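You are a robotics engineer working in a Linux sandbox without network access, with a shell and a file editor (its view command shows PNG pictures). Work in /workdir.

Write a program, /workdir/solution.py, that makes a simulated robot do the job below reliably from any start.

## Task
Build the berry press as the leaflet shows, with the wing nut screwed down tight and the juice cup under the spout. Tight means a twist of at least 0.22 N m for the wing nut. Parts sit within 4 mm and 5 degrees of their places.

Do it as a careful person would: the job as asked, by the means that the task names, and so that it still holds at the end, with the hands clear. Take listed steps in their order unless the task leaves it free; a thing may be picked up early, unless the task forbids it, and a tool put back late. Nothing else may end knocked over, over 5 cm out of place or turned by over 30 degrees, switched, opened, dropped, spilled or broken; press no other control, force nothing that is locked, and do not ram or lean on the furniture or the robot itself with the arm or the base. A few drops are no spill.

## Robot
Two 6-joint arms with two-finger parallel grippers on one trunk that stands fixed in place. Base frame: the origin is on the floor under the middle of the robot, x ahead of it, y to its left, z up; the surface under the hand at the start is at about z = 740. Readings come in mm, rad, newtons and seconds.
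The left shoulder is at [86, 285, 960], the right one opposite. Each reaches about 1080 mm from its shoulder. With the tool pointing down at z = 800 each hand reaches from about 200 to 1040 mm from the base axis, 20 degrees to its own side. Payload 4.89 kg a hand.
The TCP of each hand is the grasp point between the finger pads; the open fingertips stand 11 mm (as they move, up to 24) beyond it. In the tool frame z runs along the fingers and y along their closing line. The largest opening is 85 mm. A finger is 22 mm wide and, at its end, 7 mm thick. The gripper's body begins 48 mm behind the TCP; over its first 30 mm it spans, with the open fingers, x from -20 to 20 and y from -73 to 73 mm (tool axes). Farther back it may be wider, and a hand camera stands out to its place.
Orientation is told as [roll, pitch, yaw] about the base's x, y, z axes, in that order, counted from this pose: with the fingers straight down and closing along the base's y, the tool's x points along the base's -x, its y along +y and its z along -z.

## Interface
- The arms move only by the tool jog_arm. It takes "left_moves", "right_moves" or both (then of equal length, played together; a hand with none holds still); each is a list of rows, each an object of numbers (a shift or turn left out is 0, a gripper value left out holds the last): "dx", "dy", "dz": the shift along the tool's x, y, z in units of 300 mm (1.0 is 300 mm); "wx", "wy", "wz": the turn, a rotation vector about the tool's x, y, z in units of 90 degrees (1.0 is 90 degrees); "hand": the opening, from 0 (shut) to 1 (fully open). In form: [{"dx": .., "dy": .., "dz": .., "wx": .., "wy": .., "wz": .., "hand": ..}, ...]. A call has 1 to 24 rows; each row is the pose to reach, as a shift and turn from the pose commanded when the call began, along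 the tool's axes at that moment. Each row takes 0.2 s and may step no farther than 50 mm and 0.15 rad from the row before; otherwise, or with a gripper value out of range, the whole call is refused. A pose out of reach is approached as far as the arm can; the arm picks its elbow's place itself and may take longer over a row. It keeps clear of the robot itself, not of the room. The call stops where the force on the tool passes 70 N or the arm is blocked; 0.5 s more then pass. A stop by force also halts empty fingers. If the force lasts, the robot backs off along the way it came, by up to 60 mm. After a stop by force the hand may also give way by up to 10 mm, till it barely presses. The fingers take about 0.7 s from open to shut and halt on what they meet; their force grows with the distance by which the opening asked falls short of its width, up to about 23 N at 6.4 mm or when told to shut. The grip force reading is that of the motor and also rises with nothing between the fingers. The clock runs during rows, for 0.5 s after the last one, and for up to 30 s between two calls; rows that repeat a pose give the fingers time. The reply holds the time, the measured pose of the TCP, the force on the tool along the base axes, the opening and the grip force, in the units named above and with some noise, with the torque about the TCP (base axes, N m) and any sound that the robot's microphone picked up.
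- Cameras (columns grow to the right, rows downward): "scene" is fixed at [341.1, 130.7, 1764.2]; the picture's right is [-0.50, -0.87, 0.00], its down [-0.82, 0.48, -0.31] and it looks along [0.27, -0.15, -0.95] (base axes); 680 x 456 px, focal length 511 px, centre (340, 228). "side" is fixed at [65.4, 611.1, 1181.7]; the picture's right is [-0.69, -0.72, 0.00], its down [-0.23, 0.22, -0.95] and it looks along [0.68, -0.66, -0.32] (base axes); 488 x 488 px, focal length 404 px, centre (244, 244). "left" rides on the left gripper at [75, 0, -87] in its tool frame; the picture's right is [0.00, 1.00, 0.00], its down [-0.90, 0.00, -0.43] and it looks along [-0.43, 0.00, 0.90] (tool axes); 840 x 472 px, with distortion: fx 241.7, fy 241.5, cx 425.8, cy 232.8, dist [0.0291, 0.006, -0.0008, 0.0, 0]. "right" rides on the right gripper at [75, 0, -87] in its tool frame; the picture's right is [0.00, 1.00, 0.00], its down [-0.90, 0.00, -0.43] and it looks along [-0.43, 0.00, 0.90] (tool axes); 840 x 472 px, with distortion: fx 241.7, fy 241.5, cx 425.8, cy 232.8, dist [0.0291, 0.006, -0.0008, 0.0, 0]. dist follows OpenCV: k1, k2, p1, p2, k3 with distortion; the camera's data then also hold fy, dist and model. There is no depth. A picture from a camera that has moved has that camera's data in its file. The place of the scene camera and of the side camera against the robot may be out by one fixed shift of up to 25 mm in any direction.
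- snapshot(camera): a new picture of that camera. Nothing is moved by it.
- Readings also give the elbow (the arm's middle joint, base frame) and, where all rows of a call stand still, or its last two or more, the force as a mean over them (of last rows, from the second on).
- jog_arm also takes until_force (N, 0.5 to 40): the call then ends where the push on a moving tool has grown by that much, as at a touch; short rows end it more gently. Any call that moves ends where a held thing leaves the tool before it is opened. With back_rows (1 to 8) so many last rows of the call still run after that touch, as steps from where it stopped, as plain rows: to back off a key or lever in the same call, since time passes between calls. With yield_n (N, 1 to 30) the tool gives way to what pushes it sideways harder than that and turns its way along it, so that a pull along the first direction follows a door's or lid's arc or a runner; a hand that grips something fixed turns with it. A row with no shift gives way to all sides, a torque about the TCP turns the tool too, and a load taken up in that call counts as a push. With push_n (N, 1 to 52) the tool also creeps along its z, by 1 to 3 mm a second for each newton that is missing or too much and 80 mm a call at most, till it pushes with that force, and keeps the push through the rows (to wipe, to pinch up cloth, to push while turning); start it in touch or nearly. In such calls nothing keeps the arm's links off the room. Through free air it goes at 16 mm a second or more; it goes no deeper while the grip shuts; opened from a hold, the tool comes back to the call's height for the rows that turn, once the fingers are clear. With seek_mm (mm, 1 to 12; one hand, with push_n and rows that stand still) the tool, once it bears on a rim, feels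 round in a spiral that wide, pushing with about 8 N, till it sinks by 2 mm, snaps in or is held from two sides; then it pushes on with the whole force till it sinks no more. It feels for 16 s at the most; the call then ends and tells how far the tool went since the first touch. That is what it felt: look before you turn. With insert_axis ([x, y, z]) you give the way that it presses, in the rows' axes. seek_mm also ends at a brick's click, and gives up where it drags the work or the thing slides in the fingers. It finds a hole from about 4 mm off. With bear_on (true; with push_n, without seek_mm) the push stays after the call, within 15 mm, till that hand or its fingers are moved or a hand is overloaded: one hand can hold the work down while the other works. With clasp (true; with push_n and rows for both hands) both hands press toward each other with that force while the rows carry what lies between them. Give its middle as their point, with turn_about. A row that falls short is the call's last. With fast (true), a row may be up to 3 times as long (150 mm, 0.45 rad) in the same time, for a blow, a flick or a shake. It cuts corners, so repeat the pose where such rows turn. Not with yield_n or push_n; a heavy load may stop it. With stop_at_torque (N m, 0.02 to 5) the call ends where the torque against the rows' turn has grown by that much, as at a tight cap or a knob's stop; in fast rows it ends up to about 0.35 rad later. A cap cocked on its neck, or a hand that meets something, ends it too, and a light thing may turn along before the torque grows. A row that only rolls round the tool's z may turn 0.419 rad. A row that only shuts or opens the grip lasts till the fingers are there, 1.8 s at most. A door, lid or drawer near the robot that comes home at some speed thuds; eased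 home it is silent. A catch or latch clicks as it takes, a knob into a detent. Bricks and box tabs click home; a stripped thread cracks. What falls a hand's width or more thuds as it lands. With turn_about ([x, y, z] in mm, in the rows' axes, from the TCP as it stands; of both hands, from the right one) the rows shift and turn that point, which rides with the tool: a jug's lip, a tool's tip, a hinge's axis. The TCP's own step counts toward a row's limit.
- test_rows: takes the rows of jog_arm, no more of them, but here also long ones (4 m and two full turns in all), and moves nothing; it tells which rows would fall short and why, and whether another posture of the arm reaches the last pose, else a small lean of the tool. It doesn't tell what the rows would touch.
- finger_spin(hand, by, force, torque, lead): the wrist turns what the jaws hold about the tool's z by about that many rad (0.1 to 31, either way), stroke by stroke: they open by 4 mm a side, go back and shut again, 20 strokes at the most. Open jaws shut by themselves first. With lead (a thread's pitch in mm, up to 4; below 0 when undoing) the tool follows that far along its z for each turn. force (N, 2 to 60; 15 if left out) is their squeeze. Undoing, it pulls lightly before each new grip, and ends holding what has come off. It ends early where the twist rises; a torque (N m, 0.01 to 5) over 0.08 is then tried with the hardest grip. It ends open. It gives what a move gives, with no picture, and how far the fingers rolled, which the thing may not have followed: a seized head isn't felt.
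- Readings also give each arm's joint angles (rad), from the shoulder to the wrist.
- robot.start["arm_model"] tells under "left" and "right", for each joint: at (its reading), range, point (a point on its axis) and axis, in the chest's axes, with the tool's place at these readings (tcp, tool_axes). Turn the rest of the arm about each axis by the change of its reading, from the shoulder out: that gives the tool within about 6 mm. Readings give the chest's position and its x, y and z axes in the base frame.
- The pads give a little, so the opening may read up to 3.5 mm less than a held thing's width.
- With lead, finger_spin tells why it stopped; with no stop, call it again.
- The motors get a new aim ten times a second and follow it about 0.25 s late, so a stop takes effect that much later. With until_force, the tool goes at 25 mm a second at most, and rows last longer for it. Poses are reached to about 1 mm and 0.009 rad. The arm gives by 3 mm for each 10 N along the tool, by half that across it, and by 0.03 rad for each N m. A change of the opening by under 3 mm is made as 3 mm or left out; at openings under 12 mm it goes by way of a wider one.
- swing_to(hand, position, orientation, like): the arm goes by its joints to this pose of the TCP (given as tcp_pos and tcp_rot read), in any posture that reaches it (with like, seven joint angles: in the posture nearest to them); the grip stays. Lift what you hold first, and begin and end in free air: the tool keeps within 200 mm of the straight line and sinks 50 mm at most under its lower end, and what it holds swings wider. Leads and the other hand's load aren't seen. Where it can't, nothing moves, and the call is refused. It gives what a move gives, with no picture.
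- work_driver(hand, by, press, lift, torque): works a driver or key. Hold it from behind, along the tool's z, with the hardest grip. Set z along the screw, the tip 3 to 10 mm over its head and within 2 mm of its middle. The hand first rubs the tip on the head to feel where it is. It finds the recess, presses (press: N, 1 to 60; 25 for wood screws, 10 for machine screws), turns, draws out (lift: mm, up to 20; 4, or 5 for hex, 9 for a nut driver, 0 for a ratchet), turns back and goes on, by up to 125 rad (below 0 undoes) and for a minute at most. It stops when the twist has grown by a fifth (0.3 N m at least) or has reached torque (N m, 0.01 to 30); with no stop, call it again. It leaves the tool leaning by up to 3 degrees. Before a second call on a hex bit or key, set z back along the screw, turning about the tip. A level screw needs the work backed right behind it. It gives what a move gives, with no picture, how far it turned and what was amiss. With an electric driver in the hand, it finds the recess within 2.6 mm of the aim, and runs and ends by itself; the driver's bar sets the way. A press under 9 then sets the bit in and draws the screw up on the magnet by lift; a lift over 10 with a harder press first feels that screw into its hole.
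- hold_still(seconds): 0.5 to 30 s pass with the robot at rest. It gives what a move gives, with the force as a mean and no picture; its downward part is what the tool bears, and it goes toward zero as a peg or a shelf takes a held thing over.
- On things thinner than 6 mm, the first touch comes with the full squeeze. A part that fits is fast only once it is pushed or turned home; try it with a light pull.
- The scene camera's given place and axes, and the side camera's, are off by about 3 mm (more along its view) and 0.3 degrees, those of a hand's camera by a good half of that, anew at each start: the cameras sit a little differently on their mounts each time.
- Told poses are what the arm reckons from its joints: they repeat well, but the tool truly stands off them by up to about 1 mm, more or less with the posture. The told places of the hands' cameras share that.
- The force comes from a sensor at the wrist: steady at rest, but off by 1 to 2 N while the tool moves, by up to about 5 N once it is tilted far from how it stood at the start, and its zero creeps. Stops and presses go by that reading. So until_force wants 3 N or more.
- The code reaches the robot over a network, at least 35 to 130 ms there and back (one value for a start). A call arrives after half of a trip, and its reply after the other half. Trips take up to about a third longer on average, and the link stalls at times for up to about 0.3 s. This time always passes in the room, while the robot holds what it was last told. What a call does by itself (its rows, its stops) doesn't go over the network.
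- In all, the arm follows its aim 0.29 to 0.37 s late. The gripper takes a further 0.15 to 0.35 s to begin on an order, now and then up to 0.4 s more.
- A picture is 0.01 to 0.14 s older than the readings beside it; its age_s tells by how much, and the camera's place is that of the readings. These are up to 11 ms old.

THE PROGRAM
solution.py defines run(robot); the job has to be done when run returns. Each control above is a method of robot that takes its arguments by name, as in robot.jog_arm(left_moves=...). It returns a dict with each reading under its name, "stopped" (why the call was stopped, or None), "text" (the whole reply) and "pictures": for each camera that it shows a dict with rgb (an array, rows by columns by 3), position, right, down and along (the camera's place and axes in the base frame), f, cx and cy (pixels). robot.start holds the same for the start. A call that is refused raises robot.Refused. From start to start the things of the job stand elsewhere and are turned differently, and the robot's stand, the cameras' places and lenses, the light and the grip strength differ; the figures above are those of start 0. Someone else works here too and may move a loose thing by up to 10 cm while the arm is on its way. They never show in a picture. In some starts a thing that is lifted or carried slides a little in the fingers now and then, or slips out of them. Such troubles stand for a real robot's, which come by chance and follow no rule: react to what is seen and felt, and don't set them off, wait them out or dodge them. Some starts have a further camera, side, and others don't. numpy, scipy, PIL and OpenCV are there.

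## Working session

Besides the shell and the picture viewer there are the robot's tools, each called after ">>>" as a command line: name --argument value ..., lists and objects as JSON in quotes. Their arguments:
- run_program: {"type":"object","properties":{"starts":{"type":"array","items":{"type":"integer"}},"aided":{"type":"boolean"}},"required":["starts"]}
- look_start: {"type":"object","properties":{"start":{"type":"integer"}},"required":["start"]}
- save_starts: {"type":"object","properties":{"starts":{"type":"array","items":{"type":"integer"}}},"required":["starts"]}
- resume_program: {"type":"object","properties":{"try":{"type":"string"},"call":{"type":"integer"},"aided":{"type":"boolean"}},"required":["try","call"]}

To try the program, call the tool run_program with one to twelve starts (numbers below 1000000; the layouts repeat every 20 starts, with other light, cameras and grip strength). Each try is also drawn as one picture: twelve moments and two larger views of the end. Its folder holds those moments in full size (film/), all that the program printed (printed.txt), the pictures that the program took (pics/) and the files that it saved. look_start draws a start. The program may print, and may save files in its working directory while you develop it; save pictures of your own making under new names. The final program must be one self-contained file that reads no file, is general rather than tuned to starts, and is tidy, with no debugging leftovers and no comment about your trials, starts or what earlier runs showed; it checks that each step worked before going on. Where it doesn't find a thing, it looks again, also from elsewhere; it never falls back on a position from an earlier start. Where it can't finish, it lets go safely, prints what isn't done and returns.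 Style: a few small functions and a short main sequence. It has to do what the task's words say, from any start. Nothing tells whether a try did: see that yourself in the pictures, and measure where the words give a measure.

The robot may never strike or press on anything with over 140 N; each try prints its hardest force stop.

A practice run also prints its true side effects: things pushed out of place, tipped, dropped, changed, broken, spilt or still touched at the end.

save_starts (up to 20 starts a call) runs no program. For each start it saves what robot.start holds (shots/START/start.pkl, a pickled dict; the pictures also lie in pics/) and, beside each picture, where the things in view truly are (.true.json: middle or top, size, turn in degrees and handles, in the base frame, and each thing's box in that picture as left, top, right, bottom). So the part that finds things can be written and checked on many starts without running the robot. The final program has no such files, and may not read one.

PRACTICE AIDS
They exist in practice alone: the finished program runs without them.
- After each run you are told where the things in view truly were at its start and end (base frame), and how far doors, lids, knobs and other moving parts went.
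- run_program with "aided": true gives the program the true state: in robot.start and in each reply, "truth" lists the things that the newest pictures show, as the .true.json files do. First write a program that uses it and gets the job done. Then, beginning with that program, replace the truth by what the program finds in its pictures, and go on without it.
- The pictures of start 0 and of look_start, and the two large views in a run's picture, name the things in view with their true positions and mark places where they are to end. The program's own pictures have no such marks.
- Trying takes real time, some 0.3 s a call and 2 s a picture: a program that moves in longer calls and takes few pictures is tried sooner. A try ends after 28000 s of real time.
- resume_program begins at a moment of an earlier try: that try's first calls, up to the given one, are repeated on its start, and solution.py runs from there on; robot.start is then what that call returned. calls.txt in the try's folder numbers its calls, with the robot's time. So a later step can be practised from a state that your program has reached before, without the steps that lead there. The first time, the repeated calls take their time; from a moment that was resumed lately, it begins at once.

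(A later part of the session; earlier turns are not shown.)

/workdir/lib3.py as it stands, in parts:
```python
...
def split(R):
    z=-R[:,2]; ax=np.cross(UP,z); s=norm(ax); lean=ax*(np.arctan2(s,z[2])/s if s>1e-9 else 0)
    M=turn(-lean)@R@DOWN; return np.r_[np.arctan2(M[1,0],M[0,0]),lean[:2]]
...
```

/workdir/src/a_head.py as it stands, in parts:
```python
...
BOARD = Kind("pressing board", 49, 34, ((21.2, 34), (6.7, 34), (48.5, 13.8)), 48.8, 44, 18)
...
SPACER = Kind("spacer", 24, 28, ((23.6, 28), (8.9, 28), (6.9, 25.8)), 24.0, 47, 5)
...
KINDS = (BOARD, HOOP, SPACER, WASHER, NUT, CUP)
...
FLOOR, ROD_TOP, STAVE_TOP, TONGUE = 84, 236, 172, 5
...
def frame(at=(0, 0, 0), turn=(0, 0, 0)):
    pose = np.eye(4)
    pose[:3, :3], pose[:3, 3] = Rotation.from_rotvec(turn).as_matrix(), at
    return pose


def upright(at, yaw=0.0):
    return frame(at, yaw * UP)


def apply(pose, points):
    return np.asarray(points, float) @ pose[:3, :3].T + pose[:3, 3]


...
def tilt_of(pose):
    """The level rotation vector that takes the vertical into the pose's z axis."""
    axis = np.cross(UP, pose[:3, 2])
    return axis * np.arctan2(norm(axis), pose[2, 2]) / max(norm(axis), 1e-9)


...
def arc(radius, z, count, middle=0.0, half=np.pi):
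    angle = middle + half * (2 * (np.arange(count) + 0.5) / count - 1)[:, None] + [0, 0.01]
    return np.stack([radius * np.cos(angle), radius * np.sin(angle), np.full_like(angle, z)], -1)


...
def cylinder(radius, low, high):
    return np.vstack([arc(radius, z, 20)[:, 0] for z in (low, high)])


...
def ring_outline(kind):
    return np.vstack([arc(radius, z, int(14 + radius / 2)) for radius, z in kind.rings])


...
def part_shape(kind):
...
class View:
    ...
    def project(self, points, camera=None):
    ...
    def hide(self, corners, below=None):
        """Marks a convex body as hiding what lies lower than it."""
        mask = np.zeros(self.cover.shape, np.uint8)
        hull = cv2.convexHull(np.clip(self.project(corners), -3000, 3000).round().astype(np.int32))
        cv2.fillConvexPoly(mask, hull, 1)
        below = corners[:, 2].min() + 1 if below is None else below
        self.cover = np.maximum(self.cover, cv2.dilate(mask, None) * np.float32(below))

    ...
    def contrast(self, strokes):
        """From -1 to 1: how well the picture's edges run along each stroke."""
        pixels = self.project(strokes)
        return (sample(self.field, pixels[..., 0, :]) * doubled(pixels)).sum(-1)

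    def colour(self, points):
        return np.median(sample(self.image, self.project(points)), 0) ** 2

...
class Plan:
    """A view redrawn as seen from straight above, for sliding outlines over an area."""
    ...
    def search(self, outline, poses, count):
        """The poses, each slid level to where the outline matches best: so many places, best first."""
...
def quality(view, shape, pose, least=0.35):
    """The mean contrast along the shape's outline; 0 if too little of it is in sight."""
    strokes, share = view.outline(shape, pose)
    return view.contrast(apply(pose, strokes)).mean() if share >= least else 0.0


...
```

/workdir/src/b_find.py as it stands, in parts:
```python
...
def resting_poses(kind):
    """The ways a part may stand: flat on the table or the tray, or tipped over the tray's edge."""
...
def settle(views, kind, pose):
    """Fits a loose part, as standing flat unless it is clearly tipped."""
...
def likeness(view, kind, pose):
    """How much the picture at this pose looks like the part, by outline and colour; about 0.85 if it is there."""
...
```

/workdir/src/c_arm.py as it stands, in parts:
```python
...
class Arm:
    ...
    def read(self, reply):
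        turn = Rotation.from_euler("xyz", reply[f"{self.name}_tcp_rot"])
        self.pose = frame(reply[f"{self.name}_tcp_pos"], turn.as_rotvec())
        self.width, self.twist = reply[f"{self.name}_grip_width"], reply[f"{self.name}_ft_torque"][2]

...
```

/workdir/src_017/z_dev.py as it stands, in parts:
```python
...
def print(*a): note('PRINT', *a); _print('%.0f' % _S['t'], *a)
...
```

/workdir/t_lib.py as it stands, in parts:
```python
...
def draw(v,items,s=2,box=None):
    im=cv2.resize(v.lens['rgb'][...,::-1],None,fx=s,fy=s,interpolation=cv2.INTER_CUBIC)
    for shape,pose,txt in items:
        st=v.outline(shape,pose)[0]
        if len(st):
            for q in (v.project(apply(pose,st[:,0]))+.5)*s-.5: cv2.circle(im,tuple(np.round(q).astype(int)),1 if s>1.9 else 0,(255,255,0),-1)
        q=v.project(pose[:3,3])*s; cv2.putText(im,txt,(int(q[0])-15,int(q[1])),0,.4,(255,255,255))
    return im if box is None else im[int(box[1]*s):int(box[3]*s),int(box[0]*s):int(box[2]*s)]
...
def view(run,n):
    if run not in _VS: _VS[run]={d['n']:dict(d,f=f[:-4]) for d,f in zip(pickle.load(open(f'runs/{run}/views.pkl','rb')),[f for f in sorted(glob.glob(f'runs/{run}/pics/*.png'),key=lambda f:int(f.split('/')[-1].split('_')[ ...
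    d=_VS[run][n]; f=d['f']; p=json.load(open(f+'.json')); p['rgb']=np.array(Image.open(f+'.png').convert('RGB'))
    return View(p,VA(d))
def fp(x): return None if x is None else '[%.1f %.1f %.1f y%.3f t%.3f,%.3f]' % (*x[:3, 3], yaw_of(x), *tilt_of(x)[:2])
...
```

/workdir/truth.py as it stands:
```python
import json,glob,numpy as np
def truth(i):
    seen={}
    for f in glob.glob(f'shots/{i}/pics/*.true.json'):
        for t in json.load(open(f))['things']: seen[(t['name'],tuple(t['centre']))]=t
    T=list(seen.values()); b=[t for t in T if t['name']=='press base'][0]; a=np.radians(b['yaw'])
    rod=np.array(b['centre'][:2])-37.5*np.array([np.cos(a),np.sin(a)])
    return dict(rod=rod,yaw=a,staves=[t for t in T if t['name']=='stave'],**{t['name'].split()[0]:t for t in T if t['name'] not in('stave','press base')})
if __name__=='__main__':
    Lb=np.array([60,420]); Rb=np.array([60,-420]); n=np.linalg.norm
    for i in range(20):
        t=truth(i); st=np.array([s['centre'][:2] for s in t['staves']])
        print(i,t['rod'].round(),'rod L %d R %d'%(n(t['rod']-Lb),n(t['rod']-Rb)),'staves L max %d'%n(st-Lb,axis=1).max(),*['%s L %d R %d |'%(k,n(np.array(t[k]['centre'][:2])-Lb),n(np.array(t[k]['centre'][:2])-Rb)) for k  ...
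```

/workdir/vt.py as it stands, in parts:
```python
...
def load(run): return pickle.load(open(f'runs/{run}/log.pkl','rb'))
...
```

```bash
cd /workdir && cat t_lib.py x_drop.py x_exp.py t_mock.py && ls runs | tail -30 && grep -n "parts\|PRINT" runs/020_start8/notes.txt | head -70
```

```text
import sys,time,pickle,glob; sys.path.insert(0,'/workdir')
for f in sorted(glob.glob('/workdir/src/[a-f]_*.py')): exec(open(f).read())
from vt import grid
class FA:
    def __init__(s,p):
        s.pose=frame(p['tcp'][0],Rotation.from_matrix(p['tcp'][1]@np.diag([-1.,1,-1])).as_rotvec()); s.width=p.get('width',85); s.mount=np.eye(4)
def mk(p): return View(p,FA(p))
def draw(v,items,s=2,box=None):
    im=cv2.resize(v.lens['rgb'][...,::-1],None,fx=s,fy=s,interpolation=cv2.INTER_CUBIC)
    for shape,pose,txt in items:
        st=v.outline(shape,pose)[0]
        if len(st):
            for q in (v.project(apply(pose,st[:,0]))+.5)*s-.5: cv2.circle(im,tuple(np.round(q).astype(int)),1 if s>1.9 else 0,(255,255,0),-1)
        q=v.project(pose[:3,3])*s; cv2.putText(im,txt,(int(q[0])-15,int(q[1])),0,.4,(255,255,255))
    return im if box is None else im[int(box[1]*s):int(box[3]*s),int(box[0]*s):int(box[2]*s)]
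import json
from PIL import Image
class VA:
    def __init__(s,d): s.pose,s.width,s.mount,s.load=d['pose'],d['width'],d['mount'],d['load']
_VS={}
def view(run,n):
    if run not in _VS: _VS[run]={d['n']:dict(d,f=f[:-4]) for d,f in zip(pickle.load(open(f'runs/{run}/views.pkl','rb')),[f for f in sorted(glob.glob(f'runs/{run}/pics/*.png'),key=lambda f:int(f.split('/')[-1].split('_')[0])) if '/000_' not in f])}
    d=_VS[run][n]; f=d['f']; p=json.load(open(f+'.json')); p['rgb']=np.array(Image.open(f+'.png').convert('RGB'))
    return View(p,VA(d))
def fp(x): return None if x is None else '[%.1f %.1f %.1f y%.3f t%.3f,%.3f]' % (*x[:3, 3], yaw_of(x), *tilt_of(x)[:2])
def raw(run,n,s=1,box=None): return draw(view(run,n),[],s,box)

_D = {'k': None}
def _dropper(robot):
    jog = robot.jog_arm
    def call(**kw):
        key = 'left_moves' if 'left_moves' in kw else 'right_moves'
        if _D['k'] is not None:
            rows = kw[key]
            if _D['k'] < len(rows) - 1:
                k = _D['k']; _D['k'] = None
                kw[key] = rows[:k] + [dict(r, hand=_D['open']) for r in rows[k:k + 4]]
                r = jog(**kw); r['stopped'] = 'the held thing left the tool'
                return r
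            _D['k'] -= len(rows)
        return jog(**kw)
    robot.jog_arm = call

_D = {'k': None}
def _dropper(robot):
    jog = robot.jog_arm
    def call(**kw):
        key = 'left_moves' if 'left_moves' in kw else 'right_moves'
        if _D['k'] is not None:
            rows = kw[key]
            if _D['k'] < len(rows) - 1:
                k = _D['k']; _D['k'] = None
                kw[key] = rows[:k] + [dict(r, hand=_D['open']) for r in rows[k:k + 4]]
                r = jog(**kw); r['stopped'] = 'the held thing left the tool'
                return r
            _D['k'] -= len(rows)
        return jog(**kw)
    robot.jog_arm = call
def _run(robot):
    _dropper(robot)
    bench = Bench(robot)
    survey_press(bench)
    rng = np.random.default_rng(int(bench.press[0, 3] * 100))
    radius = (78, 106)[int(rng.integers(2))]
    note('RADIUS', radius)
    achieve(bench, stack, stacked, BOARD, FLOOR)
    first = int(rng.integers(0, 7)); drops = 0
    global carry_round
    carry = carry_round
    for k, n in enumerate((6, 5, 7, 4, 8, 3, 9, 2, 10, 1, 11, 0)):
        def carry_round(b, goal, yaw, r):
            _D.update(k=int(rng.integers(4, 15 + k * 1.6)) if k >= first else None, open=0.3)
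            try: carry(b, goal, yaw, radius); 
            finally: _D['k'] = None
            b.arm.move(b.arm.holding(goal[:3, 3], yaw))
        try:
            set_stave(bench, n); note('SET', stave_set(bench, n))
        except Trouble as e:
            print(e)
            arm = bench.left
            if arm.lost is None: break
            drop = arm.lost; arm.lost = None; drops += 1
            arm.rise(CLEAR); ns = []
            for dx, dy in ((40, 0), (110, 70), (110, -70), (-30, 0)):
                arm.move(frame((drop[0, 3] + dx, drop[1, 3] + dy, CLEAR)), opening=85); ns.append(arm.look().n)
            st = {tuple(t['centre']): t for r in _T[-8:] for t in r.get('truth') or [] if t['name'] == 'stave' and t['tilt'] > 3}
            note('DROP', _f(shifted(drop, -bench.place(0, 0, -TABLE))), ns, _f(bench.press), _f(bench.rack), len(bench.sockets), [b.mean(0).round().tolist() for b in bench.bodies[2:]].__len__())
            bad = False
            for t in st.values():
                rel = np.array(t['centre'][:2]) - bench.press[:2, 3]
                note('   stray', rel.round(), 'r %.0f' % norm(rel), t)
                bad |= norm(rel) < 150 and t['foot_top_z'][1] > 833
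            if bad or drops >= 3: break
"""kinematic dry run with perfect vision: catches code errors, row limits, reach and rod clearance"""
exec(open('t_lib.py').read())
from truth import truth
class Mock:
    class Refused(Exception): pass
    def __init__(s,i):
        s.start=pickle.load(open(f'shots/{i}/start.pkl','rb')); T=truth(i); s.t=0; s.calls=0; s.pics=0; s.worst=(99,None)
        s.pose={n:frame(s.start[n+'_tcp_pos']) for n in('left','right')}; s.w={'left':85,'right':85}; s.tw=0; s.rolls=0
        s.press=upright((*T['rod'],740),T['yaw']); s.rack=upright((*np.mean([t['centre'][:2] for t in T['staves']],0),752))
        rng=np.random.default_rng(i); P=[[HOOP,frame((*T['hoop']['centre'][:2],752))],[BOARD,frame((*T['pressing']['centre'][:2],752))]]
        for k in(SPACER,SPACER,SPACER,WASHER,NUT,CUP):
            while True:
                p=upright((T['rod'][0]+rng.uniform(-170,120),T['rod'][1]-rng.uniform(290,560),752),rng.uniform(-3,3))
                if all(apart(p,q)>k.radius+o.radius+15 for o,q in P): break
            P.append([k,p])
        s.parts=P; s.held=None
    def reply(s):
        r={'stopped':None,'time':s.t}
        for n,p in s.pose.items():
            r[n+'_tcp_pos']=p[:3,3].round(1); r[n+'_tcp_rot']=Rotation.from_matrix(p[:3,:3]).as_euler('xyz').round(3); r[n+'_grip_width']=s.w[n]; r[n+'_ft_torque']=[0,0,s.tw]
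        return r
    def jog_arm(s,left_moves=None,right_moves=None,**k):
        n='left' if left_moves else 'right'; rows=left_moves or right_moves; assert len(rows)<=24
        p0=prev=s.pose[n]; arm=getattr(B,n); stop=None
        for r in rows:
            v=np.array([r[a] for a in('dx','dy','dz','wx','wy','wz')])*[-300,300,-300,-np.pi/2,np.pi/2,-np.pi/2]; p=p0@frame(v[:3],v[3:]); h=inv(prev)@p
            assert norm(h[:3,3])<50 and (angle_of(h)<.15 or (not v[:5].any() and angle_of(h)<.419)),(norm(h[:3,3]),angle_of(h))
            assert arm.stretch(p)<813,arm.stretch(p); assert abs(wrap(yaw_of(p)-arm.bearing(p)))<2.8
            if 'hand' in r:
                assert 0<=r['hand']<=1
                if r['hand']>0:
                    s.w[n]=r['hand']*85
                    if s.held is not None and s.held[2]==n:
                        s.held[0][1]=p@s.held[1]; s.held[0][1][2,3]=752 if apart(s.held[0][1],s.press)>170 else 900; s.held=None
                else:
                    near=[q for q in s.parts if apart(q[1],p)<(70 if q[0] is HOOP else 15) and abs(q[1][2,3]-p[2,3])<60]
                    s.w[n]=near[0][0].width if near else 25 if p[2,3]>960 else 10
                    if near: s.held=(near[0],inv(p)@near[0][1],n)
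            for a in np.linspace(0,1,6):
                q=shifted(p,(prev[:3,3]-p[:3,3])*a); w=s.w[n]/2; t=fingertip(s.w[n])
                pts=apply(q,[(x,sg*y,z) for x in(-11,0,11) for sg in(-1,1) for y,z in((w,-t),(w+8,-t),(w+15,22-t))]+[(x,y,65) for x in(-100,-55) for y in(-25,0,25)])
                d=np.maximum(norm(pts[:,:2]-s.press[:2,3],axis=1)-6,pts[:,2]-976).min()
                if d<s.worst[0] and s.w[n]!=25: s.worst=(round(d,1),STEP[0])
            prev=p
        s.pose[n]=p; s.t+=.2*len(rows)+.65+(1 if len(rows)==1 else 0); s.calls+=1
        if 'stop_at_torque' in k:
            s.rolls+=1
            if s.rolls>12: stop='torque'
        elif s.rolls>12 and not k and len(rows)==2 and abs(rows[0]['wz'])>.01 and rows[0]['dz']==0: s.tw+=.04
        return {**s.reply(),'stopped':stop}
class V:
    def __init__(s,arm): s.arm=arm; s.cover=None; s.tool=arm.pose; R.pics+=1; R.t+=.4
    def hide(s,*a): pass
Arm.look=lambda arm:V(arm)
def fit(views,shape,pose,*a,**k): return pose
def slide(view,shape,pose,*a): return pose
def quality(view,shape,pose,*a):
    if shape is press_shape: return 1-abs(wrap(yaw_of(pose)-yaw_of(R.press)))
    return 1-(0.001*abs(pose[2,3]-WANT[0]) if WANT[0] else 0)
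WANT=[0]
def find_press(v): return R.press
def find_rack(v,s): return R.rack
def find_parts(v): return [(k,p) for k,p in R.parts if p[2,3]<800 and abs(p[0,3]-v.tool[0,3]+40)<130 and abs(p[1,3]-v.tool[1,3])<250]
def find_again(vs,k,p): return p
def check_load(b,k): R.pics+=1
def see_held_stave(v,p): return p
def settle(vs,k,p): return p
def likeness(v,k,p): return 1
_cr=crowding
def crowding(view,points,obstacles): return 0
_st=stacked
def stacked(b,k,seat): WANT[0]=740+seat; r=_st(b,k,seat); WANT[0]=0; return r
_B=Bench
def Bench(r):
    global B; B=_B(r); return B
_ach=achieve; STEP=[0]
def achieve(b,do,*a): STEP[0]=do.__name__+str([getattr(x,'name',x) for x in a[1:]]); return _ach(b,do,*a)
for i in map(int,sys.argv[1:]):
    R=Mock(i); t0=time.time(); run(R); print(i,'sim %.0f calls %d pics %d cpu %.1f'%(R.t,R.calls,R.pics,time.time()-t0),R.worst)
012_start0
013_start0
014_start0
015_start0
016_start0
017_start0
017_start1
017_start12
017_start15
017_start5
017_start7
018_start0
018_start5
018_start7
019_start0
019_start12
019_start5
019_start7
020_start0
020_start1
020_start12
020_start15
020_start2
020_start3
020_start4
020_start5
020_start6
020_start7
020_start8
020_start9
5:  35   60.2   parts v35 hoop[784.0 -179.8 752.0 y0.000 t0.000,0.000] 0.76 wing[573.3 -309.9 752.0 y2.396 t0.000,0.000] 0.99 wash[578.4 -387.6 740.0 y-0.057 t0.000,0.000] 0.92 spac[763.4 -390.1 740.0 y0.000 t0.000,0.000] 0.87 cup[762.7 -300.3 752.0 y-0.000 t0.000,0.000] 0.85 spac[848.0 -377.2 740.0 y0.000 t0.000,0.000] 0.78 spac[655.5 -255.7 752.0 y-0.000 t0.000,0.000] 0.76
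6:  37   64.3   parts v37 hoop[783.7 -179.5 752.0 y-0.000 t0.000,0.000] 0.81 cup[761.8 -299.6 752.0 y0.039 t0.000,0.000] 0.90 spac[763.3 -389.4 740.0 y-0.000 t0.000,0.000] 0.90 spac[654.6 -254.9 752.0 y0.013 t0.000,0.000] 0.76 spac[847.6 -375.9 740.0 y-0.000 t0.000,0.000] 0.75
7:  39   68.4   parts v39 hoop[783.1 -180.3 752.0 y-0.000 t0.000,0.000] 0.89 wing[572.6 -310.3 752.0 y2.391 t0.000,0.000] 0.96 spac[654.0 -255.4 752.0 y-0.000 t0.000,0.000] 0.84 spac[762.1 -389.3 740.0 y-0.000 t0.000,0.000] 0.83 cup[761.5 -300.3 752.0 y0.003 t0.000,0.000] 0.76 wash[576.8 -387.5 740.0 y-0.002 t0.000,0.000] 0.73
8:  41   72.4   parts v41 hoop[783.5 -179.5 752.0 y-0.000 t0.000,0.000] 0.95 spac[654.3 -255.0 752.0 y-0.000 t0.000,0.000] 0.89 spac[762.7 -389.0 740.0 y0.000 t0.000,0.000] 0.87 spac[846.7 -375.8 740.0 y0.000 t0.000,0.000] 0.80 cup[761.4 -300.0 752.0 y0.000 t0.000,0.000] 0.79
9:  43   77.3   parts v43 wing[573.8 -309.6 752.0 y2.387 t0.000,0.000] 0.93 wash[579.0 -387.5 740.0 y0.012 t0.000,0.000] 0.92 spac[764.1 -389.9 740.0 y-0.000 t0.000,0.000] 0.86 cup[763.5 -299.1 752.0 y0.011 t0.000,0.000] 0.84 spac[848.3 -376.4 740.0 y-0.001 t0.000,0.000] 0.80 spac[655.8 -255.0 752.0 y-0.002 t0.000,0.000] 0.72
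10:  45   81.6   parts v45 cup[762.5 -298.0 752.0 y0.000 t0.000,0.000] 0.89 spac[764.1 -388.7 740.0 y-0.009 t0.000,0.000] 0.87 spac[848.3 -375.4 740.0 y0.000 t0.000,0.000] 0.82
11:  49   89.5   parts v49 hoop[782.3 -179.8 752.0 y0.000 t0.000,0.000] 0.85 spac[658.0 -264.8 740.0 y0.001 t0.000,0.000] 0.89
12:  54  100.7   parts v54
13:  58  107.2   parts v58
14:  62  114.0   parts v62
15:  64  118.3   parts v64
16:  68  127.4   parts v68 hoop[783.9 -180.7 752.0 y-0.000 t0.000,0.000] 0.93 wing[573.7 -311.1 752.0 y2.399 t0.000,0.000] 0.90 spac[654.6 -255.9 752.0 y-0.000 t0.000,0.000] 0.76 cup[762.1 -301.3 752.0 y-0.001 t0.000,0.000] 0.73
17:  70  131.0   parts v70 hoop[783.8 -180.3 752.0 y0.000 t0.000,0.000] 0.90 wing[573.1 -310.5 752.0 y2.396 t0.000,0.000] 1.04 spac[762.6 -389.8 740.0 y0.000 t0.000,0.000] 0.86 cup[762.1 -300.7 752.0 y0.003 t0.000,0.000] 0.83 spac[654.4 -255.8 752.0 y0.005 t0.000,0.000] 0.79 spac[648.0 -159.8 740.0 y0.001 t0.000,0.000] 0.72
18:  72  134.7   parts v72 hoop[783.8 -179.6 752.0 y0.000 t0.000,0.000] 0.91 cup[761.6 -300.5 752.0 y0.000 t0.000,0.000] 0.87 spac[763.0 -389.5 740.0 y0.000 t0.000,0.000] 0.86 spac[847.1 -376.2 740.0 y0.000 t0.000,0.000] 0.78 spac[651.5 -258.1 740.0 y-0.002 t0.000,0.000] 0.73
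19:  74  139.1   parts v74 hoop[784.3 -179.8 752.0 y0.000 t0.000,0.000] 0.90 wing[573.8 -310.5 752.0 y2.393 t0.000,0.000] 1.02 spac[763.8 -390.3 740.0 y0.000 t0.000,0.000] 0.88 wash[578.6 -387.8 740.0 y-0.001 t0.000,0.000] 0.87 cup[773.8 -298.9 740.0 y-0.000 t0.000,0.000] 0.85 spac[655.3 -255.7 752.0 y-0.000 t0.000,0.000] 0.78
20:  76  142.8   parts v76 hoop[784.8 -179.8 752.0 y0.000 t0.000,0.000] 0.77 wing[573.4 -309.8 752.0 y2.397 t0.000,0.000] 1.03 cup[762.8 -300.0 752.0 y0.000 t0.000,0.000] 0.93 wash[581.2 -384.8 752.0 y0.012 t0.000,0.000] 0.87 spac[763.9 -389.9 740.0 y-0.000 t0.000,0.000] 0.86 spac[847.9 -376.9 740.0 y-0.000 t0.000,0.000] 0.80
21:  78  146.5   parts v78 cup[762.2 -299.4 752.0 y-0.002 t0.000,0.000] 0.94 spac[763.8 -389.4 740.0 y-0.000 t0.000,0.000] 0.88 spac[847.8 -375.7 740.0 y0.000 t0.000,0.000] 0.75
22:  80  151.0   parts v80 wing[574.4 -309.4 752.0 y2.380 t0.000,0.000] 0.94 wash[579.3 -387.7 740.0 y-0.000 t0.000,0.000] 0.90 spac[765.1 -390.2 740.0 y0.000 t0.000,0.000] 0.88 spac[656.6 -254.5 752.0 y0.000 t0.000,0.000] 0.75
23:  82  154.7   parts v82 wing[574.0 -309.0 752.0 y2.386 t0.000,0.000] 0.93 cup[763.5 -298.7 752.0 y0.000 t0.000,0.000] 0.90 spac[764.4 -389.9 740.0 y-0.000 t0.000,0.000] 0.87 wash[579.0 -387.2 740.0 y-0.000 t0.000,0.000] 0.76
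24:  84  158.7   parts v84 cup[762.6 -297.5 752.0 y-0.000 t0.000,0.000] 0.92 spac[848.3 -375.1 740.0 y-0.000 t0.000,0.000] 0.77 spac[764.3 -388.9 740.0 y-0.000 t0.000,0.000] 0.75
25:  84  158.7   PRINT Trouble: no pressing board is in sight
32:  94  178.9   parts v94 hoop[783.5 -179.7 752.0 y0.000 t0.000,0.000] 0.73 wing[573.1 -310.1 752.0 y2.395 t0.000,0.000] 0.97 wash[578.4 -387.5 740.0 y-0.017 t0.000,0.000] 0.93 spac[763.2 -390.0 740.0 y-0.000 t0.000,0.000] 0.87 cup[762.5 -300.3 752.0 y-0.000 t0.000,0.000] 0.83 spac[847.7 -376.5 740.0 y-0.000 t0.000,0.000] 0.78 spac[654.9 -255.8 752.0 y0.000 t0.000,0.000] 0.74
33:  96  182.8   parts v96 hoop[783.8 -179.2 752.0 y-0.000 t0.000,0.000] 0.79 cup[762.0 -299.4 752.0 y-0.000 t0.000,0.000] 0.90 spac[763.6 -389.1 740.0 y0.000 t0.000,0.000] 0.89 spac[654.7 -254.6 752.0 y-0.000 t0.000,0.000] 0.79 spac[847.3 -376.0 740.0 y0.000 t0.000,0.000] 0.73
34:  98  187.1   parts v98 hoop[783.2 -180.5 752.0 y0.000 t0.000,0.000] 0.90 wing[572.7 -310.6 752.0 y2.393 t0.000,0.000] 0.95 spac[762.4 -389.7 740.0 y0.000 t0.000,0.000] 0.86 spac[653.9 -255.6 752.0 y0.000 t0.000,0.000] 0.84 cup[761.6 -301.1 752.0 y-0.000 t0.000,0.000] 0.77 spac[650.2 -162.3 740.0 y-0.060 t0.000,0.000] 0.74 wash[577.1 -387.4 740.0 y0.000 t0.000,0.000] 0.74
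35: 100  190.8   parts v100 hoop[783.3 -179.4 752.0 y0.000 t0.000,0.000] 0.96 spac[654.2 -255.1 752.0 y-0.000 t0.000,0.000] 0.90 spac[762.6 -389.1 740.0 y0.000 t0.000,0.000] 0.88 spac[846.7 -376.0 740.0 y0.000 t0.000,0.000] 0.78 cup[761.4 -300.2 752.0 y-0.000 t0.000,0.000] 0.77
36: 102  195.7   parts v102 wash[579.3 -387.9 740.0 y-0.038 t0.000,0.000] 0.91 wing[574.4 -309.9 752.0 y2.380 t0.000,0.000] 0.91 spac[764.5 -390.4 740.0 y-0.000 t0.000,0.000] 0.86 cup[764.0 -299.4 752.0 y0.000 t0.000,0.000] 0.83 spac[848.7 -376.8 740.0 y-0.000 t0.000,0.000] 0.76 spac[656.2 -255.5 752.0 y0.000 t0.000,0.000] 0.71
37: 104  199.8   parts v104 cup[762.5 -298.4 752.0 y0.002 t0.000,0.000] 0.90 spac[764.3 -389.0 740.0 y0.000 t0.000,0.000] 0.86 spac[848.3 -375.8 740.0 y0.000 t0.000,0.000] 0.84
38: 108  208.1   parts v108 hoop[782.7 -180.0 752.0 y0.000 t0.000,0.000] 0.84
39: 113  219.3   parts v113
40: 117  225.9   parts v117
41: 121  232.7   parts v121
42: 123  236.8   parts v123
43: 127  246.0   parts v127 hoop[783.7 -180.7 752.0 y-0.000 t0.000,0.000] 0.92 wing[573.5 -311.0 752.0 y2.397 t0.000,0.000] 0.93 spac[654.2 -255.9 752.0 y-0.000 t0.000,0.000] 0.78
44: 129  250.0   parts v129 hoop[784.0 -180.4 752.0 y0.000 t0.000,0.000] 0.90 wing[573.0 -310.6 752.0 y2.397 t0.000,0.000] 1.04 spac[762.9 -390.1 740.0 y0.000 t0.000,0.000] 0.85 cup[762.2 -300.9 752.0 y-0.000 t0.000,0.000] 0.82 spac[654.4 -255.8 752.0 y-0.000 t0.000,0.000] 0.79 spac[647.8 -160.3 740.0 y0.043 t0.000,0.000] 0.72
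45: 131  253.8   parts v131 hoop[783.8 -179.4 752.0 y0.000 t0.000,0.000] 0.91 cup[761.6 -300.1 752.0 y0.000 t0.000,0.000] 0.89 spac[762.9 -389.1 740.0 y-0.000 t0.000,0.000] 0.88 spac[846.9 -375.7 740.0 y-0.000 t0.000,0.000] 0.78
46: 133  258.5   parts v133 wing[574.0 -310.4 752.0 y2.389 t0.000,0.000] 1.02 spac[763.9 -390.5 740.0 y-0.000 t0.000,0.000] 0.89 wash[578.5 -387.8 740.0 y-0.000 t0.000,0.000] 0.86 cup[773.9 -299.1 740.0 y-0.000 t0.000,0.000] 0.84 spac[655.3 -255.9 752.0 y-0.000 t0.000,0.000] 0.81
47: 135  262.4   parts v135 hoop[784.8 -179.8 752.0 y0.000 t0.000,0.000] 0.72 wing[573.4 -309.9 752.0 y2.397 t0.000,0.000] 1.02 cup[762.6 -300.0 752.0 y0.000 t0.000,0.000] 0.93 spac[763.7 -390.1 740.0 y0.000 t0.000,0.000] 0.86 wash[578.6 -387.6 740.0 y0.012 t0.000,0.000] 0.81 spac[847.7 -376.7 740.0 y-0.000 t0.000,0.000] 0.81
48: 137  266.4   parts v137 hoop[784.0 -179.6 752.0 y0.000 t0.000,0.000] 0.74 cup[761.9 -299.3 752.0 y-0.000 t0.000,0.000] 0.94 spac[763.5 -389.3 740.0 y0.001 t0.000,0.000] 0.89 spac[847.7 -375.8 740.0 y0.000 t0.000,0.000] 0.79
49: 139  271.1   parts v139 wing[574.3 -309.2 752.0 y2.381 t0.000,0.000] 0.96 wash[579.0 -387.5 740.0 y0.000 t0.000,0.000] 0.90 spac[764.7 -390.1 740.0 y0.000 t0.000,0.000] 0.89 spac[656.2 -254.3 752.0 y-0.000 t0.000,0.000] 0.75
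50: 141  275.0   parts v141 wing[573.8 -308.7 752.0 y2.384 t0.000,0.000] 0.92 cup[763.6 -298.3 752.0 y0.000 t0.000,0.000] 0.89 spac[764.4 -389.6 740.0 y-0.000 t0.000,0.000] 0.87 wash[578.7 -387.0 740.0 y0.000 t0.000,0.000] 0.75 spac[849.0 -375.1 740.0 y-0.001 t0.000,0.000] 0.72
51: 143  279.0   parts v143 cup[762.9 -298.0 752.0 y-0.000 t0.000,0.000] 0.93 spac[764.5 -389.3 740.0 y-0.000 t0.000,0.000] 0.77 spac[848.8 -375.9 740.0 y-0.000 t0.000,0.000] 0.75
52: 143  279.0   PRINT Trouble: no pressing board is in sight
59: 153  299.6   parts v153 hoop[783.8 -179.9 752.0 y0.000 t0.000,0.000] 0.76 wing[573.0 -310.1 752.0 y2.398 t0.000,0.000] 0.99 wash[578.2 -387.8 740.0 y0.000 t0.000,0.000] 0.96 spac[763.1 -390.2 740.0 y0.000 t0.000,0.000] 0.87 cup[762.5 -300.5 752.0 y-0.000 t0.000,0.000] 0.86 spac[847.7 -377.0 740.0 y-0.000 t0.000,0.000] 0.81 spac[655.1 -255.5 752.0 y-0.000 t0.000,0.000] 0.74
60: 155  303.8   parts v155 hoop[783.8 -179.2 752.0 y-0.000 t0.000,0.000] 0.82 cup[761.9 -299.2 752.0 y-0.038 t0.000,0.000] 0.92 spac[763.4 -389.0 740.0 y-0.020 t0.000,0.000] 0.89 spac[847.6 -375.7 740.0 y0.000 t0.000,0.000] 0.79 spac[654.5 -254.3 752.0 y0.018 t0.000,0.000] 0.74
61: 157  308.2   parts v157 hoop[783.8 -180.6 752.0 y-0.000 t0.000,0.000] 0.91 wing[573.0 -315.9 740.0 y2.394 t0.000,0.000] 0.98 spac[762.9 -389.9 740.0 y-0.000 t0.000,0.000] 0.85 spac[654.7 -255.8 752.0 y-0.000 t0.000,0.000] 0.83 cup[762.2 -300.9 752.0 y-0.000 t0.000,0.000] 0.77 wash[577.9 -380.4 752.0 y-0.003 t0.000,0.000] 0.74 spac[651.0 -162.4 740.0 y-0.001 t0.000,0.000] 0.73
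62: 159  312.3   parts v159 hoop[783.3 -179.4 752.0 y-0.000 t0.000,0.000] 0.95 spac[653.9 -254.9 752.0 y0.000 t0.000,0.000] 0.87 spac[762.6 -388.9 740.0 y0.000 t0.000,0.000] 0.85 spac[846.4 -375.7 740.0 y0.000 t0.000,0.000] 0.81 cup[761.2 -300.1 752.0 y0.000 t0.000,0.000] 0.78
63: 161  317.2   parts v161 wing[573.9 -309.9 752.0 y2.391 t0.000,0.000] 0.97 wash[579.3 -387.6 740.0 y-0.000 t0.000,0.000] 0.93 spac[764.3 -390.0 740.0 y-0.000 t0.000,0.000] 0.85 cup[763.7 -299.1 752.0 y0.000 t0.000,0.000] 0.82 spac[848.6 -376.5 740.0 y-0.001 t0.000,0.000] 0.80 spac[655.7 -254.7 752.0 y0.001 t0.000,0.000] 0.72
64: 163  321.2   parts v163 cup[762.5 -298.3 752.0 y-0.000 t0.000,0.000] 0.90 spac[764.5 -389.0 740.0 y-0.000 t0.000,0.000] 0.88 spac[848.1 -375.2 740.0 y-0.000 t0.000,0.000] 0.82
65: 167  329.3   parts v167 hoop[782.7 -180.2 752.0 y0.000 t0.000,0.000] 0.83 pres[645.4 -161.5 752.0 y-0.000 t0.000,0.000] 0.71
66: 173  337.9   parts v173 hoop[784.0 -180.2 752.0 y0.000 t0.000,0.000] 0.92 cup[761.9 -300.5 752.0 y-0.000 t0.000,0.000] 0.86 spac[654.5 -255.7 752.0 y-0.000 t0.000,0.000] 0.85 spac[762.6 -389.7 740.0 y0.000 t0.000,0.000] 0.82 spac[846.1 -375.7 740.0 y-0.000 t0.000,0.000] 0.77
103: 253  475.8 PRINT the part slipped out of the fingers
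108: 270  499.0 PRINT the part slipped out of the fingers
115: 287  524.9 PRINT the part slipped out of the fingers
```

```bash
cd /workdir && cat > t3.py <<'EOF'
exec(open('t_lib.py').read())
run='020_start8'
ims=[]
for n in (39,41,49,68,70):
    v=view(run,n)
    p=settle([v],BOARD,frame((646,-161.5,752)))
    (outer, z), (inner, _) = BOARD.rings[:2]
    col=v.colour(apply(p, arc((outer + inner) / 2, z, 24)[:, 0]))
    rs=[ '%.2f'%v.contrast(apply(p,arc(r,z,30))).mean() for r,z in BOARD.rings]
    print(n,fp(p),'q %.2f'%quality(v,part_shape(BOARD),p),'like %.2f'%likeness(v,BOARD,p),col.round(2),rs,v.grain)
    c=v.project(p[:3,3]); b=(max(0,c[0]-70),max(0,c[1]-70),max(0,c[0]-70)+140,max(0,c[1]-70)+140)
    ims+= [draw(v,[],3,b),draw(v,[(part_shape(BOARD),p,'')],3,b)]
ims=[cv2.resize(i,(360,360)) for i in ims]
cv2.imwrite('v/a.png',np.vstack([np.hstack(ims[0::2]),np.hstack(ims[1::2])]))
EOF
python3 t3.py
```

```text
39 [646.4 -161.9 752.0 y-0.000 t0.000,0.000] q 0.61 like 0.61 [0.27 0.15 0.07] ['0.62', '0.93', '0.47'] 0.029635835
41 [646.5 -161.2 752.0 y0.000 t0.000,0.000] q 0.61 like 0.61 [0.31 0.17 0.08] ['0.29', '0.91', '0.36'] 0.027979124
49 [645.3 -161.3 752.0 y-0.000 t0.000,0.000] q 0.70 like 0.70 [0.32 0.19 0.11] ['0.59', '0.94', '0.65'] 0.028178956
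68 [647.0 -162.1 752.0 y0.000 t0.000,0.000] q 0.65 like 0.65 [0.38 0.22 0.11] ['0.63', '0.95', '0.57'] 0.028376916
70 [647.0 -161.4 752.0 y0.000 t0.000,0.000] q 0.62 like 0.62 [0.27 0.15 0.07] ['0.59', '0.94', '0.49'] 0.026892666
```

View /workdir/v/a.png

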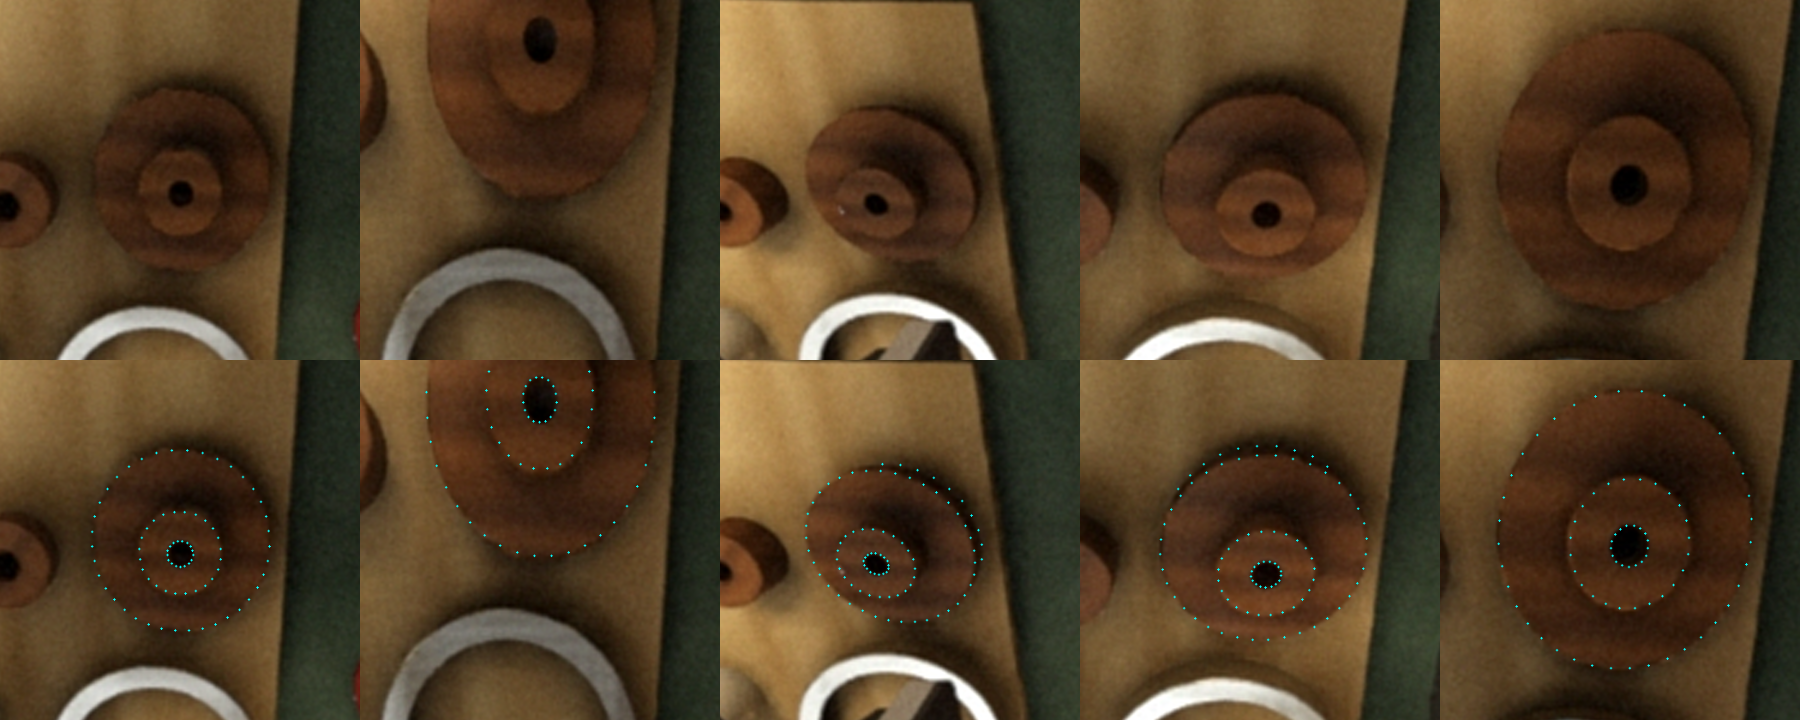

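```bash
cd /workdir && cat > t4.py <<'EOF'
exec(open('t_lib.py').read())
import re
from multiprocessing import Pool
def job(run):
    L=open(f'runs/{run}/notes.txt').read().split('\n')
    ns=[int(m.group(1)) for l in L for m in [re.search(r'parts v(\d+)',l)] if m]
    ns=ns[:12]
    press=[l for l in L if 'mounts' in l][0].split('[')[-1].split()
    press=upright([float(x) for x in press[:3]],float(press[3][1:]))
    out=[]
    for n in ns:
        v=view(run,n); v.hide(apply(press, cylinder(95, 74, ROD_TOP))); plan=Plan(v)
        for kind in KINDS:
            for g in plan.search(ring_outline(kind), resting_poses(kind), 6 if kind is SPACER else 3):
                p=settle([v],kind,g); out.append((run,n,kind.name,p[:3,3],likeness(v,kind,p),quality(v,part_shape(kind),p),v.grain,norm(tilt_of(p))))
    return out
runs=[r.split('/')[-1] for r in sorted(glob.glob('runs/020_*'))]
with Pool(2) as P: R=sum(P.map(job,runs),[])
pickle.dump(R,open('v/cands.pkl','wb'))
EOF
time python3 t4.py; cat truth.py; python3 -c "
import pickle
T=pickle.load(open('/workdir/runs/020_start8/trace.pkl','rb'))
print(T[34].get('truth'))"
```

```text
import json,glob,numpy as np
def truth(i):
    seen={}
    for f in glob.glob(f'shots/{i}/pics/*.true.json'):
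        for t in json.load(open(f))['things']: seen[(t['name'],tuple(t['centre']))]=t
    T=list(seen.values()); b=[t for t in T if t['name']=='press base'][0]; a=np.radians(b['yaw'])
    rod=np.array(b['centre'][:2])-37.5*np.array([np.cos(a),np.sin(a)])
    return dict(rod=rod,yaw=a,staves=[t for t in T if t['name']=='stave'],**{t['name'].split()[0]:t for t in T if t['name'] not in('stave','press base')})
if __name__=='__main__':
    Lb=np.array([60,420]); Rb=np.array([60,-420]); n=np.linalg.norm
    for i in range(20):
        t=truth(i); st=np.array([s['centre'][:2] for s in t['staves']])
        print(i,t['rod'].round(),'rod L %d R %d'%(n(t['rod']-Lb),n(t['rod']-Rb)),'staves L max %d'%n(st-Lb,axis=1).max(),*['%s L %d R %d |'%(k,n(np.array(t[k]['centre'][:2])-Lb),n(np.array(t[k]['centre'][:2])-Rb)) for k in('hoop','pressing','spacer')], 'rack gap',round(st[:,1].min()-t['rod'][1]))
[{'name': 'press base', 'centre': [717.0, 79.0, 858.0], 'size': [265.0, 190.0, 236.0], 'yaw': -77.0, 'tilt': 0, 'foot_top_z': [740.0, 976.0]}, {'name': 'stave', 'centre': [639.0, 409.0, 807.0], 'size': [10.0, 22.0, 110.0], 'yaw': -88.0, 'tilt': 0, 'foot_top_z': [752.0, 862.0]}, {'name': 'stave', 'centre': [641.0, 364.0, 807.0], 'size': [10.0, 22.0, 110.0], 'yaw': -88.0, 'tilt': 0, 'foot_top_z': [752.0, 862.0]}, {'name': 'stave', 'centre': [642.0, 319.0, 807.0], 'size': [10.0, 22.0, 110.0], 'yaw': -88.0, 'tilt': 0, 'foot_top_z': [752.0, 862.0]}, {'name': 'stave', 'centre': [643.0, 274.0, 807.0], 'size': [10.0, 22.0, 110.0], 'yaw': -88.0, 'tilt': 0, 'foot_top_z': [752.0, 862.0]}, {'name': 'stave', 'centre': [714.0, 411.0, 807.0], 'size': [10.0, 22.0, 110.0], 'yaw': -88.0, 'tilt': 0, 'foot_top_z': [752.0, 862.0]}, {'name': 'stave', 'centre': [716.0, 366.0, 807.0], 'size': [10.0, 22.0, 110.0], 'yaw':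 -88.0, 'tilt': 0, 'foot_top_z': [752.0, 862.0]}, {'name': 'stave', 'centre': [717.0, 321.0, 807.0], 'size': [10.0, 22.0, 110.0], 'yaw': -88.0, 'tilt': 0, 'foot_top_z': [752.0, 862.0]}, {'name': 'stave', 'centre': [718.0, 276.0, 807.0], 'size': [10.0, 22.0, 110.0], 'yaw': -88.0, 'tilt': 0, 'foot_top_z': [752.0, 862.0]}, {'name': 'stave', 'centre': [789.0, 413.0, 807.0], 'size': [10.0, 22.0, 110.0], 'yaw': -88.0, 'tilt': 0, 'foot_top_z': [752.0, 862.0]}, {'name': 'stave', 'centre': [791.0, 368.0, 807.0], 'size': [10.0, 22.0, 110.0], 'yaw': -88.0, 'tilt': 0, 'foot_top_z': [752.0, 862.0]}, {'name': 'stave', 'centre': [792.0, 324.0, 807.0], 'size': [10.0, 22.0, 110.0], 'yaw': -88.0, 'tilt': 0, 'foot_top_z': [752.0, 862.0]}, {'name': 'stave', 'centre': [793.0, 279.0, 807.0], 'size': [10.0, 22.0, 110.0], 'yaw': -88.0, 'tilt': 0, 'foot_top_z': [752.0, 862.0]}, {'name': 'hoop', 'centre': [784.0, -180.0, 761.0], 'size': [135.0, 135.0, 19.0], 'yaw': -90.0, 'tilt': 0, 'foot_top_z': [752.0, 771.0]}, {'name': 'pressing board', 'centre': [647.0, -162.0, 769.0], 'size': [98.0, 98.0, 34.0], 'yaw': -90.0, 'tilt': 0, 'foot_top_z': [752.0, 786.0]}, {'name': 'spacer block', 'centre': [764.0, -390.0, 754.0], 'size': [48.0, 46.0, 28.0], 'yaw': -17.0, 'tilt': 0, 'foot_top_z': [740.0, 768.0]}]
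real	0m37.675s
user	0m58.625s
sys	0m0.556s
```

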